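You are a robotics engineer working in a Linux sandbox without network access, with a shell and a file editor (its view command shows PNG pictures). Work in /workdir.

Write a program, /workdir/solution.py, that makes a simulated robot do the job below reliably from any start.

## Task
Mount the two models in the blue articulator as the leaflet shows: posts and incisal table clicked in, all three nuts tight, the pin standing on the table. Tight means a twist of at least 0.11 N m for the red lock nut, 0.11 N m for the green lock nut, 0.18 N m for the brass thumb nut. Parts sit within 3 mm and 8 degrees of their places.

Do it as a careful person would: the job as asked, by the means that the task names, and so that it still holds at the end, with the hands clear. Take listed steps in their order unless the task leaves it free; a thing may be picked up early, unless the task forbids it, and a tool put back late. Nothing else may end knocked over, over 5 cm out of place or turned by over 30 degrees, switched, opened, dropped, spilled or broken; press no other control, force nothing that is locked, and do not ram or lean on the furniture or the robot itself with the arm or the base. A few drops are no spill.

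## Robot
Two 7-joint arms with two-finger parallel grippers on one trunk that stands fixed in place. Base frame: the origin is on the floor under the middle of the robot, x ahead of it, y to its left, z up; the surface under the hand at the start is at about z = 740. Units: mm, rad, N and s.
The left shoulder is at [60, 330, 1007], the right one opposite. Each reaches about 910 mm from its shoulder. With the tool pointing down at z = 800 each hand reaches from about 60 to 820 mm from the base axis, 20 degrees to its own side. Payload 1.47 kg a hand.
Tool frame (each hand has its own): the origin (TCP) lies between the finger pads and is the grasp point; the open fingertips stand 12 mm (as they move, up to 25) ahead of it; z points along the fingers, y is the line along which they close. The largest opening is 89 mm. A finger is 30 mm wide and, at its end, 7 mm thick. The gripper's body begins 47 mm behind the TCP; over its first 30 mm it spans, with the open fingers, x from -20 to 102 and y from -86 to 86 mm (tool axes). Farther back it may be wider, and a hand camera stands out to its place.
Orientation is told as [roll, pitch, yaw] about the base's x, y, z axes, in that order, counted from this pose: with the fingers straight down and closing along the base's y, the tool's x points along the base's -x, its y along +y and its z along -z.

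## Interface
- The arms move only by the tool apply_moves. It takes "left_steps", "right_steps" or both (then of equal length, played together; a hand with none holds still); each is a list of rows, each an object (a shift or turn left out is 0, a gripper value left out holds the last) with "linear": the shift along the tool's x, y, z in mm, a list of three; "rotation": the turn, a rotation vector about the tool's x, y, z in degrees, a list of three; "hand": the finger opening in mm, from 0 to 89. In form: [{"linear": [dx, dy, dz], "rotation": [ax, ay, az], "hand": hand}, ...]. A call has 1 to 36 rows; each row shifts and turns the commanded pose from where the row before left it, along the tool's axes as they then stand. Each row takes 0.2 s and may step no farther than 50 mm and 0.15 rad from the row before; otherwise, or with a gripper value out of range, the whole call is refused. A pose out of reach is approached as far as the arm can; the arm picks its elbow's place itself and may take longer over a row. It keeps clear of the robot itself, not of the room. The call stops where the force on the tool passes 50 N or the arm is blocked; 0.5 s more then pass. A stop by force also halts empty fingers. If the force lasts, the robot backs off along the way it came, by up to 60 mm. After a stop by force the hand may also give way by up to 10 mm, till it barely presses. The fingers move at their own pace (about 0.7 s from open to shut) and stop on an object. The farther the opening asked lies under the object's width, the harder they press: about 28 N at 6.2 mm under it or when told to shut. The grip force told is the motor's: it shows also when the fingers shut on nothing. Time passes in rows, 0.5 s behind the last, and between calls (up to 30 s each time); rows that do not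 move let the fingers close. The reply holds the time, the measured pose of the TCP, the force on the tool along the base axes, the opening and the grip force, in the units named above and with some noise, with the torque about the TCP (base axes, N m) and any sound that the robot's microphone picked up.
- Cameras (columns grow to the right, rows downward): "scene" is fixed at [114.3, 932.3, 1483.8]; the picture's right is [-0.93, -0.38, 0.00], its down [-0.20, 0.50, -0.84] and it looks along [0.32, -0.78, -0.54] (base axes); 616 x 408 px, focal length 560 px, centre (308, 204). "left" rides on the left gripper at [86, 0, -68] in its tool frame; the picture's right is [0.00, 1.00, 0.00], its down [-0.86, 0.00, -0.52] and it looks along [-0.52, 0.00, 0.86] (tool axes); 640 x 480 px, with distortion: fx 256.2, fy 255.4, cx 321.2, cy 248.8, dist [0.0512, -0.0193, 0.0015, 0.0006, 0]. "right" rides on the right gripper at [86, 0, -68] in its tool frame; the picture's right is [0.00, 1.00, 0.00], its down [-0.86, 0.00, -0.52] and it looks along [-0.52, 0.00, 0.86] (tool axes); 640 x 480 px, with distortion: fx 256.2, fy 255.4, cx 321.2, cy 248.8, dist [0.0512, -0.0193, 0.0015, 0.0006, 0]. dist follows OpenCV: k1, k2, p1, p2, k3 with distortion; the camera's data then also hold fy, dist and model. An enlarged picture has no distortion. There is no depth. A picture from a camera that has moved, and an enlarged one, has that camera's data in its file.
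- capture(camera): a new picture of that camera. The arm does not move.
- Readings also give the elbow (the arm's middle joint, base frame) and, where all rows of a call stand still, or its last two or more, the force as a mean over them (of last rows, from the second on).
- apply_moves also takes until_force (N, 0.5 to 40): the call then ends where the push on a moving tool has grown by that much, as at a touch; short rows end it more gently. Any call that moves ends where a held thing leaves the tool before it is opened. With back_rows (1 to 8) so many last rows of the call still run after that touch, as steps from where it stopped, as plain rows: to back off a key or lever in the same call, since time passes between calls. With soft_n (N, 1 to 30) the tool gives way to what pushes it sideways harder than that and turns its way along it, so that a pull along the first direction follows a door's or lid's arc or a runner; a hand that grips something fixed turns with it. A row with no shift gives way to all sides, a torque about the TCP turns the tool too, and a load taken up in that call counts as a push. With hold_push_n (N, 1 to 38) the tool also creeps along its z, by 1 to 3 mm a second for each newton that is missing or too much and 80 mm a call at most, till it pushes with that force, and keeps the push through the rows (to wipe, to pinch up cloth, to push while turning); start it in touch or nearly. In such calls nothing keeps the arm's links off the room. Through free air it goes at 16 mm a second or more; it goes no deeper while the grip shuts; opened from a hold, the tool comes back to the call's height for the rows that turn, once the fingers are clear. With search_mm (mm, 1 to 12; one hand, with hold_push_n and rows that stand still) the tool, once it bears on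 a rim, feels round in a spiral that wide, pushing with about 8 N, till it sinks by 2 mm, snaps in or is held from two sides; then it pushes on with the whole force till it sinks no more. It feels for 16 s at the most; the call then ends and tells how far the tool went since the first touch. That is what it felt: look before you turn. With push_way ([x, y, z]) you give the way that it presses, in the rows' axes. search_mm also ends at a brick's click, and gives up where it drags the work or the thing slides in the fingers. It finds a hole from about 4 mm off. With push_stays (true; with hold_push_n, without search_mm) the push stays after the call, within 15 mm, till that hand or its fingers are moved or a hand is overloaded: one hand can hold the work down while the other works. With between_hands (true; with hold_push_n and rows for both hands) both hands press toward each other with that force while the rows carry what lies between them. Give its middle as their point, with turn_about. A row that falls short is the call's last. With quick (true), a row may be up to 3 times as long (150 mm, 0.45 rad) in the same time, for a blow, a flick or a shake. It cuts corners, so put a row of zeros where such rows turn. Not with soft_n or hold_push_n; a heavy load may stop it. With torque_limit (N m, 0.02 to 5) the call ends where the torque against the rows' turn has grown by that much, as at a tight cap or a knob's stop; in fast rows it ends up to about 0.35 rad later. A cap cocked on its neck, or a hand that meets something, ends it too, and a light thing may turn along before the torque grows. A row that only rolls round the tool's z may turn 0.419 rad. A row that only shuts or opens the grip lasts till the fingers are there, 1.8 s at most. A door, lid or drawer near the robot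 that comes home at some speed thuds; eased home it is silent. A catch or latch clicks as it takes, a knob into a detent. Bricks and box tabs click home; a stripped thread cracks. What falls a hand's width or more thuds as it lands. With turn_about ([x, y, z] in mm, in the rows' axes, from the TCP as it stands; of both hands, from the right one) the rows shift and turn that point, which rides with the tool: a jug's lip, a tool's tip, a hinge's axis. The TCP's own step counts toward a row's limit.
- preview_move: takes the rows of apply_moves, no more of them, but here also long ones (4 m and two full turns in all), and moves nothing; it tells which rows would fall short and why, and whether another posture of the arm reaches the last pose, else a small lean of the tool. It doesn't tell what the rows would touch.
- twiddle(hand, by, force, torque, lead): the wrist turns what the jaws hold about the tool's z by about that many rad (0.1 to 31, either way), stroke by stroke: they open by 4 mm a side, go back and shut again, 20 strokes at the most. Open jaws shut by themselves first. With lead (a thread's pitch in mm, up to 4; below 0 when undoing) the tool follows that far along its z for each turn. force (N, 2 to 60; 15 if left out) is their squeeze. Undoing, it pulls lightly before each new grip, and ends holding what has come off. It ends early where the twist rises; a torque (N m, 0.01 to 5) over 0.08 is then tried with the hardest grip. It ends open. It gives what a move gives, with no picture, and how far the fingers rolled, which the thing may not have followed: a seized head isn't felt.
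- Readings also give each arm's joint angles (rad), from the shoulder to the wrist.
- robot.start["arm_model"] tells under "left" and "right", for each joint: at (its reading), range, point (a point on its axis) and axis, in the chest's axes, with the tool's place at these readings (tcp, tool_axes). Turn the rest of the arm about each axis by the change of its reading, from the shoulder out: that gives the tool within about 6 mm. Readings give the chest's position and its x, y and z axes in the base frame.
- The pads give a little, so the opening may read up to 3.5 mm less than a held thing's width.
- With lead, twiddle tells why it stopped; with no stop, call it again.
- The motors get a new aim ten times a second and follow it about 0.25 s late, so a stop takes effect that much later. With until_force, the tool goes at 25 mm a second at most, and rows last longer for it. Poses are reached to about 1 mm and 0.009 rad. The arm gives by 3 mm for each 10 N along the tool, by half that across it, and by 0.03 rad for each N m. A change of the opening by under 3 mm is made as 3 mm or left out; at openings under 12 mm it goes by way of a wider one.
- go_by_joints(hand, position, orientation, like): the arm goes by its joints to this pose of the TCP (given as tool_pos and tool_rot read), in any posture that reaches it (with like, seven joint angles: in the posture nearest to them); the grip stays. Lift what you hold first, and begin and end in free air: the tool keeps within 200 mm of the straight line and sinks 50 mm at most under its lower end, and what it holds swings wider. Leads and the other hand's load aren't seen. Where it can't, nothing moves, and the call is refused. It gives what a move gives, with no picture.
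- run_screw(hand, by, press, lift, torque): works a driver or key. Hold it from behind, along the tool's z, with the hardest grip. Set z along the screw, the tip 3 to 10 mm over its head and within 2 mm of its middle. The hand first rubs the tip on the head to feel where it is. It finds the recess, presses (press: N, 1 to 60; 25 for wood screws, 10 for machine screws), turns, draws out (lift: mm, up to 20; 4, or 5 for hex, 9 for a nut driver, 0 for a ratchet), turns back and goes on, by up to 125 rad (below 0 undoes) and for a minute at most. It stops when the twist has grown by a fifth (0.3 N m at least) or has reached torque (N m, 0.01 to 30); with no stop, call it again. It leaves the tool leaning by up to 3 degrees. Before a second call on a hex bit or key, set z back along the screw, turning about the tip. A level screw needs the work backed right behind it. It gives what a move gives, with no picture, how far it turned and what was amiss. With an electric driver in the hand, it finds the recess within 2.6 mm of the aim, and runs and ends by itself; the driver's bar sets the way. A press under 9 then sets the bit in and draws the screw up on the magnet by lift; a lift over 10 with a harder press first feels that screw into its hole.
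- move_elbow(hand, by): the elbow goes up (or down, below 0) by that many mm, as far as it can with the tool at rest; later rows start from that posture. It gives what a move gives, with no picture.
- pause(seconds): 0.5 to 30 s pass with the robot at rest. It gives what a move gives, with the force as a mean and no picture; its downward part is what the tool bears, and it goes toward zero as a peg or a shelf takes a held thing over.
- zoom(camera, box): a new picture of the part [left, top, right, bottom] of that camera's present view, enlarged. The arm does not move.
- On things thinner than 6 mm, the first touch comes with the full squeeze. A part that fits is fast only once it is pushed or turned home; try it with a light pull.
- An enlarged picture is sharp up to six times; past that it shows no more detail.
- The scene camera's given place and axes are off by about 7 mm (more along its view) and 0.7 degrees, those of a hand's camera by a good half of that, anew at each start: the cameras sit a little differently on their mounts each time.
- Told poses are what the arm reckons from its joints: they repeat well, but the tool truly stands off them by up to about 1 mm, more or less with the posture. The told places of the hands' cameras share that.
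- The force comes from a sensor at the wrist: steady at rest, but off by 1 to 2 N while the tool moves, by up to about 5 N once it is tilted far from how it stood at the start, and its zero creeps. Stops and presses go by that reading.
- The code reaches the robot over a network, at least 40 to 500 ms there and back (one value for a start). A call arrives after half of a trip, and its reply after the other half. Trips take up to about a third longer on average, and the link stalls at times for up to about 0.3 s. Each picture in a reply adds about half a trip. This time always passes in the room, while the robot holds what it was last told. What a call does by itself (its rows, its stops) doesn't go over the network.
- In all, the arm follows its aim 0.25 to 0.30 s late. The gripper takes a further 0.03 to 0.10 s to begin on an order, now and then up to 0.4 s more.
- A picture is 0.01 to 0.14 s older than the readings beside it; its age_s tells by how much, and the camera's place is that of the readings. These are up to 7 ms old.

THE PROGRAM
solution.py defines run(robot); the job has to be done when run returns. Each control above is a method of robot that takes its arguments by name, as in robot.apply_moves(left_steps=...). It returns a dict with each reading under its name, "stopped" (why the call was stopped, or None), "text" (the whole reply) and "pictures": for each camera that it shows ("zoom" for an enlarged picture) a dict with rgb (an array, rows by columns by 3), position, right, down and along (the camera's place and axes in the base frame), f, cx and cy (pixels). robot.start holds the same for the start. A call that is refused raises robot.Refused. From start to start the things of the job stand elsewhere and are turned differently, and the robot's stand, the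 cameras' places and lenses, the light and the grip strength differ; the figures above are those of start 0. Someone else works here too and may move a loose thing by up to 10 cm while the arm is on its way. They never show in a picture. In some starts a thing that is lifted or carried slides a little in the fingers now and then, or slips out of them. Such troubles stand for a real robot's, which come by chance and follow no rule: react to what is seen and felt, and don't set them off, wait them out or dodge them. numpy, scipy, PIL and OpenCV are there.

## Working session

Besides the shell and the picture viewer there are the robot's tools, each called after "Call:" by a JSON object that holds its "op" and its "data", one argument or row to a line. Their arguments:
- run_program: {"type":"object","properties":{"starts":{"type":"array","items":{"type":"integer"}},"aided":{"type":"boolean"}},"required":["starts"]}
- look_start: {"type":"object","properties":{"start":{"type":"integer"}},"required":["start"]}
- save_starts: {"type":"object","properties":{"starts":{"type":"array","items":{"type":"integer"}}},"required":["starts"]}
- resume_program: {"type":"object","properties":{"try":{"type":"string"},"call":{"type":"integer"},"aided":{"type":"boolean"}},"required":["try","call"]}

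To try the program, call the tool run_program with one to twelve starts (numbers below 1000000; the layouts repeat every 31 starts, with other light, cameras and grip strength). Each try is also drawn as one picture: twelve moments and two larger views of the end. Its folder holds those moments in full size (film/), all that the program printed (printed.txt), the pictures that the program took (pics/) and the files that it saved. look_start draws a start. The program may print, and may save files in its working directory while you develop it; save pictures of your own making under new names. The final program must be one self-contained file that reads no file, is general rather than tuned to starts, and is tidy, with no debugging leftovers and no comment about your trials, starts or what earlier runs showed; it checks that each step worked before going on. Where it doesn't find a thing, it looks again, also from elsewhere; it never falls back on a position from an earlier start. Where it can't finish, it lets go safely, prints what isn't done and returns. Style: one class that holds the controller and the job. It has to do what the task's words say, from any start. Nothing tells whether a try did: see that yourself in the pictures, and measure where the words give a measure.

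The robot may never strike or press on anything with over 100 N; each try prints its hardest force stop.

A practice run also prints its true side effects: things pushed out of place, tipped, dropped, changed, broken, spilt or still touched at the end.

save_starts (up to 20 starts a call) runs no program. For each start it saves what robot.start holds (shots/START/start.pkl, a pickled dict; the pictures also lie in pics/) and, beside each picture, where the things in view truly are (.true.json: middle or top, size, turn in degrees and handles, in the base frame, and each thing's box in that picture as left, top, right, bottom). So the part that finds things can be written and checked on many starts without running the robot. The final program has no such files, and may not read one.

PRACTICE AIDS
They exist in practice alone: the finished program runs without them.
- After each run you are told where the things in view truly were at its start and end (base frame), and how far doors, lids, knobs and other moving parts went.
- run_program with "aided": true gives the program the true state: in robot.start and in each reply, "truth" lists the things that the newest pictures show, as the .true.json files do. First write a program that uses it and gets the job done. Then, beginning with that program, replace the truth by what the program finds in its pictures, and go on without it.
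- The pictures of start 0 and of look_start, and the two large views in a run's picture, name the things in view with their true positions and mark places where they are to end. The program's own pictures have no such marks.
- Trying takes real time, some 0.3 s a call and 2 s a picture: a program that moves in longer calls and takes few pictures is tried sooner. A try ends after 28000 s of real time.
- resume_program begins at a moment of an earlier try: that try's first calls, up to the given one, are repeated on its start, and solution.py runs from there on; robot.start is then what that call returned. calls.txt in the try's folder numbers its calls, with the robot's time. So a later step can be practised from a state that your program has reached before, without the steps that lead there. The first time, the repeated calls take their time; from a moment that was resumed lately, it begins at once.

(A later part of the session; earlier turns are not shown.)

```bash
cd /workdir; ls; ls runs; cat build.sh; wc -l src/*.py dev/*.py
```

```text
__pycache__
build.sh
dev
pics
runs
shots
solution.py
src
start0
tools_layout.py
002_start0
003_start0
004_start0
005_start0
006_start0
007_start0
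#!/bin/bash
# usage: build.sh [experiment.py]
cd /workdir
if [ -n "$1" ]; then cat src/a_geo.py src/b_parts.py src/c_*.py src/d_dev.py "$1" > solution.py; else cat src/a_geo.py src/b_parts.py src/c_*.py src/e_run.py > solution.py; fi
python3 -m py_compile solution.py
  312 src/a_geo.py
  157 src/b_parts.py
  290 src/c_job.py
   59 src/d_dev.py
   40 dev/cal0.py
   43 dev/e1.py
  120 dev/geo.py
   48 dev/joint.py
   42 dev/lib0.py
   25 dev/m_frame.py
   21 dev/m_parts.py
   45 dev/m_parts2.py
   29 dev/m_parts3.py
   12 dev/mont.py
   21 dev/rect.py
 1264 total
```

```bash
cd /workdir; cat src/a_geo.py
```

```text
"""Mounts the two dental models in the blue articulator, step by step as its leaflet shows.

Parts are found by colour in pictures from the hand cameras and measured by fitting edge models
to enlarged pictures. Poses are 4 x 4 matrices; units are mm, rad and N.
"""
from functools import cache
from types import SimpleNamespace

import cv2
import numpy as np
from scipy import ndimage
from scipy.interpolate import CubicSpline
from scipy.spatial import cKDTree
from scipy.spatial.transform import Rotation

DEG = np.pi / 180
TABLE = 740.0
VOXEL = 0.5


# ---------------------------------------------------------------- poses

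def pose(shift=(0, 0, 0), turn=(0, 0, 0)):
    T = np.eye(4)
    T[:3, :3] = Rotation.from_rotvec(turn).as_matrix()
    T[:3, 3] = shift
    return T


def flat(x=0.0, y=0.0, z=0.0, yaw=0.0):
    return pose((x, y, z), (0, 0, yaw))


def inv(T):
    return np.linalg.inv(T)


def apply(T, points):
    return np.asarray(points, float) @ T[:3, :3].T + T[:3, 3]


def unit(v):
    return v / np.maximum(np.linalg.norm(v, axis=-1, keepdims=True), 1e-9)


def turn_of(T):
    return Rotation.from_matrix(T[:3, :3]).as_rotvec()


def yaw_of(T):
    return np.arctan2(-T[0, 1], T[1, 1])


def lean_of(T):
    return np.arccos(np.clip(T[2, 2], -1, 1))


def wrap(angle, period=2 * np.pi):
    return (angle + period / 2) % period - period / 2


def raised(T, height):
    return pose((0, 0, height)) @ T


def about(T, point, turn):
    """T turned about a point, both given in the base frame."""
    return pose(point, turn) @ pose(-np.asarray(point)) @ T


def gap(A, B):
    """Distance and angle between two poses."""
    return np.linalg.norm(A[:3, 3] - B[:3, 3]), np.linalg.norm(turn_of(inv(A) @ B))


def between(A, B, step=40.0, turn=0.13):
    """Evenly spaced poses on the straight way from A to B, without A."""
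    distance, angle = gap(A, B)
    count = int(np.ceil(max(distance / step, angle / turn, 1e-3)))
    shift, twist = B[:3, 3] - A[:3, 3], turn_of(inv(A) @ B)
    return [pose(shift * k / count) @ A @ pose(turn=twist * k / count) for k in range(1, count + 1)]


# ---------------------------------------------------------------- edge models

def circle(radius, x=0.0, y=0.0, corners=40):
    a = np.arange(corners) * 2 * np.pi / corners
    return np.c_[x + radius * np.cos(a), y + radius * np.sin(a)]


def rounded(corners, radii):
    corners, out = np.array(corners, float), []
    for a, b, c, r in zip(np.roll(corners, 1, 0), corners, np.roll(corners, -1, 0),
                          np.broadcast_to(radii, len(corners))):
        if r <= 0:
            out.append(b)
            continue
        u, v = unit(a - b), unit(c - b)
        half = np.arccos(u @ v) / 2
        middle, arc = b + unit(u + v) * r / np.sin(half), np.pi - 2 * half
        first, last = b + u * r / np.tan(half) - middle, b + v * r / np.tan(half) - middle
        out += [middle + (first * np.sin((1 - t) * arc) + last * np.sin(t * arc)) / np.sin(arc)
                for t in np.linspace(0, 1, 5 if arc > 0.7 else 2)]
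    return np.array(out)


def box(width, depth, x=0.0, y=0.0, radius=0.0):
    return rounded(np.array([[1, -1], [1, 1], [-1, 1], [-1, -1]]) * [width / 2, depth / 2] + [x, y], radius)


def mirrored(half, radii):
    return rounded(np.r_[half, np.array(half)[::-1] * [-1, 1]], radii + radii[::-1])


def solid(low, z0, z1, high=None, cut=False, show='tbs', at=np.eye(4), weight=1.0):
    """A prism or frustum, or a hole if cut. show picks its edges: top, bottom and sides."""
    return SimpleNamespace(low=low, high=low if high is None else high, z0=z0, z1=z1, cut=cut,
                           show=show, at=at, weight=weight)


def solid_edges(s, spacing=1.3):
    """Points along a solid's edges, each with its tangent and the normals of its two faces."""
    n = len(s.low)
    low, high = np.c_[s.low, np.full(n, s.z0)], np.c_[s.high, np.full(n, s.z1)]
    low_next, high_next, up = np.roll(low, -1, 0), np.roll(high, -1, 0), np.tile([0, 0, 1.0], (n, 1))
    side = unit(np.cross(low_next - low, high - low)) * (-1 if s.cut else 1)
    before, always = np.roll(side, 1, 0), np.ones(n, bool)
    kinds = {'t': (high, high_next, side, up, side + up, always),
             'b': (low, low_next, side, side, side + up, always),
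             's': (low, high, side, before, side + before, (side * before).sum(1) < 0.6)}
    a, b, face1, face2, out, sharp = (np.concatenate(c) for c in zip(*(kinds[k] for k in s.show)))
    length = np.linalg.norm(b - a, axis=1)
    counts = np.maximum(1, np.round(length / spacing)).astype(int)
    i = np.repeat(np.arange(len(a)), counts)
    t = np.concatenate([(np.arange(k) + 0.5) / k for k in counts])[:, None]
    R = s.at[:3, :3].T
    return (apply(s.at, a[i] * (1 - t) + b[i] * t), unit(b - a)[i] @ R, face1[i] @ R, face2[i] @ R,
            unit(out)[i] @ R, sharp[i], s.weight * np.minimum(length / counts / spacing, 1)[i])


def model(*solids):
    """Edge points to fit, voxels to tell what is hidden, and a point cloud to keep clear of."""
    m = SimpleNamespace()
    m.points, m.tangent, m.face1, m.face2, m.out, m.sharp, m.weight = (
        np.concatenate(c) for c in zip(*(solid_edges(s) for s in solids if s.show)))
    m.corners = np.concatenate([apply(s.at, np.c_[ring, np.full(len(ring), z)]) for s in solids
                                if not s.cut for ring, z in ((s.low, s.z0), (s.high, s.z1))])
    m.low, m.high = m.corners.min(0), m.corners.max(0)
    m.middle = (m.low + m.high) / 2
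    m.voxels = np.zeros(np.ceil((m.high - m.low) / VOXEL).astype(int), bool)
    for s in solids:
        origin = np.r_[s.low, s.high].min(0)
        size = np.ceil((np.r_[s.low, s.high].max(0) - origin) * 4).astype(int) + 1
        for z in np.arange(s.z0 + 0.15, s.z1, 0.4):
            ring = s.low + (s.high - s.low) * (z - s.z0) / (s.z1 - s.z0)
            mask = np.zeros(size[::-1], np.uint8)
            cv2.fillPoly(mask, [np.round((ring - origin) * 4).astype(np.int32)], 1)
            if not s.cut:
                mask = cv2.erode(mask, np.ones((3, 3), np.uint8), borderValue=0)
            xy = np.argwhere(mask.T) / 4 + origin
            cells = np.floor((apply(s.at, np.c_[xy, np.full(len(xy), z)]) - m.low) / VOXEL).astype(int)
            cells = cells[((cells >= 0) & (cells < m.voxels.shape)).all(1)]
            m.voxels[tuple(cells.T)] = not s.cut
    skin = np.argwhere(m.voxels & ~ndimage.binary_erosion(m.voxels))
    m.cloud = m.low + (skin[np.unique(skin // 9, axis=0, return_index=True)[1]] + 0.5) * VOXEL
    return m


def blocked(m, points, eye):
    """Which of the points the model hides from the eye, all in the model's own frame."""
    ray = unit(eye - points)
    ray[np.abs(ray) < 1e-6] = 1e-6
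    a, b = (m.low - points) / ray, (m.high - points) / ray
    enter = np.maximum(np.minimum(a, b).max(1), 0)
    leave = np.minimum(np.maximum(a, b).min(1), np.linalg.norm(eye - points, axis=1))
    hidden, k = np.zeros(len(points), bool), np.flatnonzero(leave > enter)
    if len(k):
        inside = (leave - enter)[k, None]
        t = enter[k, None] + inside * np.linspace(0, 1, int(inside.max() / 0.9) + 2)
        cells = ((points[k, None] + t[..., None] * ray[k, None] - m.low) / VOXEL).astype(int)
        cells = np.clip(cells, 0, np.array(m.voxels.shape) - 1)
        hidden[k] = m.voxels[cells[..., 0], cells[..., 1], cells[..., 2]].any(1)
    return hidden


def visible(shot, m, T, others=(), every=1):
    """Indices of the edge points that the shot shows; others are the (model, pose) pairs in the way."""
    eye = apply(inv(T), shot.camera[:3, 3])
    ray = unit(eye - m.points)
    facing1, facing2 = (ray * m.face1).sum(1), (ray * m.face2).sum(1)
    shown = np.where(m.sharp, np.maximum(facing1, facing2) > 0.05, facing1 * facing2 < 0)
    k = np.flatnonzero(shown & (np.abs((ray * m.tangent).sum(1)) < 0.95))[::every]
    k = k[~blocked(m, m.points[k] + 0.7 * m.out[k], eye)]
    for other, at in others:
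        k = k[~blocked(other, apply(inv(at) @ T, m.points[k] + 0.7 * m.out[k]), apply(inv(at), shot.camera[:3, 3]))]
    return k


# ---------------------------------------------------------------- fitting models to pictures

def project(shot, points, camera=None):
    """Pixels and depths of points in an undistorted picture."""
    d = apply(inv(shot.camera if camera is None else camera), points)
    depth = np.maximum(d[..., 2], 1.0)
    return shot.f * d[..., :2] / depth[..., None] + [shot.cx, shot.cy], depth


def sample(image, pixels):
    pixels = pixels.astype(np.float32)
    return cv2.remap(image, pixels[..., 0], pixels[..., 1], cv2.INTER_LINEAR, borderMode=cv2.BORDER_REPLICATE)


def find_edges(shot, m, T, reach, others=()):
    """For each edge point in view, the three strongest colour steps across it within reach."""
    k = visible(shot, m, T, others)
    pixels, depth = project(shot, apply(T, m.points[k]))
    inside = (pixels > 4).all(1) & (pixels < np.array(shot.image.shape[1::-1]) - 5).all(1)
    k, pixels, scale = k[inside], pixels[inside], depth[inside] / shot.f
    if len(k) < 12:
        return None
    along = unit(project(shot, apply(T, m.points[k] + 0.2 * m.tangent[k]))[0] - pixels)
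    across = along[:, ::-1] * [1, -1]
    length = int(np.ceil(reach / np.median(scale))) + 3
    s = np.arange(-length, length + 1.0)
    line = pixels[:, None] + s[:, None] * across[:, None]
    profile = np.mean([sample(shot.image, line + a * along[:, None]) for a in (-3, -1.5, 0, 1.5, 3)], 0)
    step = np.linalg.norm(profile[:, 2:] - profile[:, :-2], axis=2)
    step /= np.sqrt(np.linalg.norm(profile.mean(1), axis=1) + 30)[:, None]
    a, b, c = step[:, :-2], step[:, 1:-1], step[:, 2:]
    peak = np.where((b >= a) & (b > c), b, 0)
    row, best = np.arange(len(k))[:, None], np.argsort(-peak, 1)[:, :3]
    fine = np.clip(0.5 * (a - c)[row, best] / np.minimum((a - 2 * b + c)[row, best], -1e-6), -0.5, 0.5)
    g = peak[row, best]
    return SimpleNamespace(points=m.points[k], weight=m.weight[k], across=across, scale=scale,
                           at=(pixels * across).sum(1)[:, None] + s[2:-2][best] + fine,
                           strength=g ** 2 / (g ** 2 + 0.2) * np.sqrt(g / np.maximum(g[:, :1], 1e-6)))


def edge_errors(shot, edges, T, camera=None):
    pixels = project(shot, apply(T, edges.points), camera)[0]
    return ((pixels * edges.across).sum(1)[:, None] - edges.at) * edges.scale[:, None]


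def solve(errors, edges, x, spread, tolerance):
    """Robust step on the unknowns x, held to zero by their spread. Also tells the share of edges met."""
    now = errors(x)
    slope = np.stack([(errors(x + 1e-3 * d) - now)[:, 0] / 1e-3 for d in np.diag(spread)], 1)
    strength, weight = np.concatenate([e.strength for e in edges]), np.concatenate([e.weight for e in edges])
    row, step = np.arange(len(now)), np.zeros(len(x))
    for _ in range(10):
        match = strength / (1 + ((now + (slope @ step)[:, None]) / tolerance) ** 2) ** 2
        best = match.argmax(1)
        w = match[row, best] * weight / 0.4 ** 2
        step = -np.linalg.solve(slope.T @ (slope * w[:, None]) + np.eye(len(x)),
                                slope.T @ (w * now[row, best]) + x / spread)
    return x + step * spread, match[row, best] @ weight / weight.sum()


def refine(shot, m, T, spread, others=(), reach=2.5):
    """Fits the pose near T; spread is the doubt in its shifts and turns. Returns it and its score."""
    def moved(x):
        return T @ pose(m.middle) @ pose(x[:3], x[3:]) @ pose(-m.middle)

    x, score = np.zeros(6), 0.0
    finest = max(0.7, 2.2 * project(shot, apply(T, m.middle))[1] / shot.f)
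    for width in np.maximum([reach, 0.6 * reach, 0.4 * reach, 0, 0], finest):
        edges = find_edges(shot, m, moved(x), width, others)
        if edges is None:
            return T, 0.0
        x, score = solve(lambda y: edge_errors(shot, edges, moved(y)), [edges], x, np.array(spread), 0.4 * width)
    return moved(x), score


def edge_maps(shot, shrink):
    """How clearly an edge of each of eight directions passes near each pixel of the shrunk picture."""
    image = cv2.resize(shot.image, None, fx=shrink, fy=shrink, interpolation=cv2.INTER_AREA)
    dx, dy = cv2.Sobel(image, -1, 1, 0) / 4, cv2.Sobel(image, -1, 0, 1) / 4
    level = np.linalg.norm(cv2.blur(image, (3, 3)), axis=2) + 30
    steps = [np.linalg.norm(dx * np.cos(a) + dy * np.sin(a), axis=2) for a in np.arange(8) * np.pi / 8]
    maps = []
    for k in range(8):
        g = np.maximum(steps[k] - 1.3 * steps[k - 4], 0) ** 2 / level
        g = g / (g + 0.6)
        maps.append(0.5 * (cv2.GaussianBlur(g, (0, 0), 0.8) + cv2.dilate(g, np.ones((3, 3), np.uint8))))
    return np.pad(maps, ((0, 0), (1, 1), (1, 1)))


def search(shot, m, poses, axes, span, step, others=(), keep=3):
    """Slides each pose along two axes over the picture's edges. Returns the best few that differ."""
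    shrink = min(1.0, 1.3 * project(shot, apply(poses[0], m.middle))[1] / shot.f / step)
    maps = edge_maps(shot, shrink)
    grid = np.arange(-round(span / step), round(span / step) + 1) * step
    shifts = np.stack(np.meshgrid(grid, grid), -1).reshape(-1, 2) @ np.asarray(axes, float)
    found = []
    for T in poses:
        k = visible(shot, m, T, others, every=1 + len(m.points) // 500)
        if len(k) < 8:
            continue
        points = apply(T, m.points[k])
        along = project(shot, apply(T, m.points[k] + 0.2 * m.tangent[k]))[0] - project(shot, points)[0]
        direction = np.round(np.arctan2(along[:, 0], -along[:, 1]) * 8 / np.pi).astype(int) % 8
        pixels = ((project(shot, points + shifts[:, None])[0] + 0.5) * shrink + 1).astype(int)
        u, v = np.clip(pixels[..., 0], 0, maps.shape[2] - 1), np.clip(pixels[..., 1], 0, maps.shape[1] - 1)
        scores = maps[direction, v, u] @ m.weight[k] / m.weight[k].sum()
        found.append((scores.max(), pose(shifts[scores.argmax()]) @ T))
    best, size = [], np.linalg.norm(m.high - m.low) / 2
    for _, T in sorted(found, key=lambda f: -f[0]):
        if len(best) < keep and all(np.dot(gap(T, B), [1, size]) > 4 * step for B in best):
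            best.append(T)
    return best
```

```bash
cd /workdir; cat src/b_parts.py
```

```text
# ---------------------------------------------------------------- the parts
# Each part's origin lies under its axis or key, y points to the articulator's back, z up.

def frame_model():
    solids = [solid(mirrored([(17.2, -78.7), (35.4, -21.9), (60.8, 35.1), (60.8, 65.75)], [5.9] * 4), 0, 12, show='ts'),
              solid(box(11.9, 11.9, 0, -62), 12, 18, box(9.8, 9.8, 0, -62))]
    for side in (-1, 1):
        solids += [solid(box(22.8, 22.8, 46 * side, 50, 2.9), 12, 20.9),
                   solid(box(14.7, 14.7, 46 * side, 50), 4, 20.9, cut=True, show='t'),
                   solid(circle(2.75, 19 * side, 0, 16), 12, 15, show='sb'),
                   solid(circle(2.75, 19 * side, 0, 16), 15, 17.1, circle(1.45, 19 * side, 0, 16), show='t')]
    return model(*solids)


def key(z):
    return solid(box(23.8, 9.8), z, z + 4.4, box(20.9, 6.9), weight=1.5)


def cast_outline():
    half = [(13.7, -24.7), (24.5, -13.3), (30.8, 2.3), (30.8, 25.7)]
    return rounded([(0, -28.0)] + half + [(-x, y) for x, y in half[::-1]], [6, 6, 6, 6, 2, 2, 6, 6, 6])


def teeth(z0, z1, show):
    row = [(2.6, -20.5, 4.2, 5.3, 5), (7.4, -18.9, 4.6, 5.1, 25), (12.1, -15.3, 5.5, 6.0, 45),
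           (16.4, -11.1, 5.8, 6.7, 55), (19.3, -5.4, 5.6, 7.1, 68), (21.9, 2.7, 8.7, 9.1, 78),
           (23.4, 11.8, 7.6, 8.9, 85)]
    return [solid(box(w, d, radius=0.42 * min(w, d)), z0, z1, show=show, weight=0.3,
                  at=flat(side * x, y, 0, side * turn * DEG)) for x, y, w, d, turn in row for side in (-1, 1)]


def arch_band(half_width):
    half = np.array([(8.4, -18.6), (15.45, -12.3), (20.65, -2), (23.2, 10), (24, 20.15)])
    line = np.r_[half[::-1] * [-1, 1], [(0, -20.6)], half]
    s = np.r_[0, np.cumsum(np.linalg.norm(np.diff(line, axis=0), axis=1))]
    curve, t = CubicSpline(s, line), np.linspace(0, s[-1], 45)
    out = half_width * unit(curve(t, 1))[:, ::-1] * [1, -1]
    return np.r_[curve(t) + out, (curve(t) - out)[::-1]]


def arm_model():
    outline = mirrored([(11.5, -72), (16.9, -19.4), (16.9, 18.65), (33.9, 42.85), (33.9, 54.9)], [4, 0, 0, 4, 4])
    axles = [solid(circle(4, corners=24), 33.9, 55.8, show='ts', at=pose((0, 49.8, 4), (0, side * np.pi / 2, 0)),
                   weight=0.5) for side in (-1, 1)]
    return model(solid(outline, 0, 8, show='ts'), solid(box(13, 13), 0, 8, cut=True, show='t'),
                 solid(circle(8, 0, -62, 28), 8, 16.2), solid(circle(4.9, 0, -62, 20), 0, 16.2, cut=True, show='t'),
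                 *axles)


def stud(radius, z0, z1, y=0.0):
    return [solid(circle(radius, 0, y, 20), z0, z1 - 1.7, show='bs'),
            solid(circle(radius, 0, y, 20), z1 - 1.7, z1, circle(radius - 1, 0, y, 20), show='t')]


def post_model():
    return model(solid(box(13.7, 13.7), 0, 62.2, show='bs'), solid(box(13.8, 25.7, 0, 3.1), 62.2, 72.5, show='bs'),
                 solid(box(13.8, 5.2, 0, -7.15), 72.5, 81.8, box(13.8, 4, 0, -7.1)),
                 solid(box(13.8, 11.4, 0, 10.25), 72.5, 81.8, box(13.8, 10, 0, 10.2)), *stud(2.5, 81.8, 94, 10.2))


def nut_model(radius, bore):
    return model(solid(circle(radius), 0, 3, show='bs'), solid(circle(radius - 1.5), 3, 5, show=''),
                 solid(circle(radius - 0.1), 5, 14, show='s'), solid(circle(radius - 0.65), 13, 14.2, show='t'),
                 solid(circle(bore, corners=20), 0, 14.2, cut=True, show='t', weight=2))


def part(shape, fold, seat=None, grips=(0, 180), width=0.0, y=0.0, floor=0.0, depth=0.0):
    """A part looks the same at fold turns (0: any), and belongs at seat in the frame.

    It is gripped at these turns, over this width, at y; the pads cover it from floor to floor + depth.
    """
    return SimpleNamespace(model=shape, fold=fold, seat=seat, grips=np.array(grips) * DEG, width=width, y=y,
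                           floor=floor, depth=depth)


def make_parts():
    anyhow, post, lock_nut = range(0, 360, 15), post_model(), nut_model(12.4, 2.86)
    black = model(solid(circle(26), 0, 7.9), key(7.9),
                  *(solid(circle(3.4, x, 0, 20), 0, 7.9, cut=True, show='t', weight=1.5) for x in (-19, 19)))
    white = model(solid(circle(26), 0, 8), solid(box(12, 12), 8, 14.5, box(10, 10), weight=1.5), *stud(3, 14.5, 30.1))
    record = model(solid(arch_band(8), 0, 8.2), solid(arch_band(4.75), 5.7, 8.2, arch_band(6.25), cut=True, show='tb',
                                                      weight=0.4))
    pin = model(solid(circle(1, corners=20), 0, 5, circle(3, corners=20), show='s'),
                solid(circle(3, corners=20), 5, 72.4, show='s'), solid(circle(6.9, corners=28), 72.4, 85.7))
    return {
        'frame': part(frame_model(), 1),
        'rack': part(model(solid(box(140, 44, radius=4), 0, 24.1, show='ts')), 2),
        'black plate': part(black, 2, flat(z=12), anyhow, 52, 0, 1.5, 6.5),
        'incisal table': part(model(solid(box(27.8, 27.8, radius=3.8), 0, 14.9)), 4, flat(0, -62, 12),
                              (0, 90, 180, 270), 28, 0, 2.5, 12),
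        'lower model': part(model(solid(cast_outline(), 0, 11.1), *teeth(11.1, 21.7, 't')), 1, flat(z=20),
                            width=61.6, y=11, floor=1.5, depth=9.5),
        'bite record': part(record, 1, flat(z=39.5), width=63.5, y=11, floor=1.3, depth=7),
        'upper model': part(model(solid(cast_outline(), 12.5, 23.2), key(23.2), *teeth(0, 12.5, '')), 1,
                            flat(z=45.3), width=61.6, y=11, floor=12, depth=11),
        'white plate': part(white, 4, flat(z=68.5), anyhow, 52, 0, 1.5, 6.5),
        'green post': part(post, 1, flat(46, 50, 4), width=13.8, y=1, floor=56, depth=26),
        'red post': part(post, 1, flat(-46, 50, 4), width=13.8, y=1, floor=56, depth=26),
        'upper arm': part(arm_model(), 1, flat(z=76.5), width=33.8, y=3, floor=1.3, depth=6.7),
        'green nut': part(lock_nut, 0, flat(46, 60.2, 85.8), anyhow, 25, 0, 4, 10),
        'red nut': part(lock_nut, 0, flat(-46, 60.2, 85.8), anyhow, 25, 0, 4, 10),
        'brass nut': part(nut_model(13.9, 3.37), 0, flat(z=84.5), anyhow, 28, 0, 4, 10),
        'pin': part(pin, 0, flat(0, -62, 27), anyhow, 13.8, 0, 71.5, 14),
    }


# ---------------------------------------------------------------- the hands

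SIDE = {'left': 1, 'right': -1}
DOWN = np.diag([-1.0, 1, -1, 1])
MOUNT = np.array([[0, -0.8563, -0.5165, 86], [1, 0, 0, 0], [0, -0.5165, 0.8563, -68], [0, 0, 0, 1.0]])


def tool_pose(position, yaw, tilt=0.0):
    """Fingers down, then tilted toward the camera's side; at yaw 0 that side faces the robot."""
    return flat(*position, yaw) @ pose(turn=(0, tilt, 0)) @ DOWN


def fingertip(opening):
    """How far the fingertips stand ahead of the TCP; they swing on 55 mm links."""
    return np.sqrt(55 ** 2 - (opening / 2 - 9) ** 2) - 30


def hand_boxes(opening):
    """Fingers, knuckles, body, camera and wrist, as low and high corners for the tool's half with y > 0."""
    tip, y = fingertip(opening), opening / 2
    return np.array([[(-15, y, tip - 19), (15, y + 7, tip)],
                     [(-16, y, tip - 42), (16, y + 13, tip - 19)],
                     [(-18, y, tip - 55), (18, y + 25, tip - 42)],
                     [(-20, 0, -110), (20, y + 42, tip - 55)],
                     [(55, 0, -125), (110, 25, -47)],
                     [(-48, 0, -300), (48, 55, -77)]])


@cache
def finger_model(opening):
    return model(*(solid(box(high[0] - low[0], high[1] - low[1] + 1, 0, side * (low[1] + high[1]) / 2),
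                         low[2], high[2] + 0.5) for low, high in hand_boxes(opening)[:3] for side in (-1, 1)))


def hand_clearance(T, opening, cloud):
    local = apply(inv(T), cloud[(np.abs(cloud[:, :2] - T[:2, 3]) < 190).all(1)])
    local[:, 1] = np.abs(local[:, 1])
    low, high = hand_boxes(opening).transpose(1, 0, 2)[:, :, None]
    outside = np.maximum(np.maximum(low - local, local - high), 0)
    return np.sqrt((outside ** 2).sum(2).min(initial=1e4))


def grasp(p, turn, tilt):
    """The tool's pose in a part's frame, with the fingers' lowest corner at the part's floor."""
    aside = min(10.0, 30 * tilt) if p.depth < 13 else 0.0
    anchor = (-aside, 0, fingertip(p.width) - p.depth / 2)
    T = tool_pose((0, p.y, p.floor + p.depth / 2), turn, tilt) @ pose(-np.array(anchor))
    lowest = apply(T, [(x, 0, fingertip(p.width) - 3) for x in (-12, 12)])[:, 2].min() - 3
    return raised(T, p.floor - lowest) if p.depth < 13 else T
```

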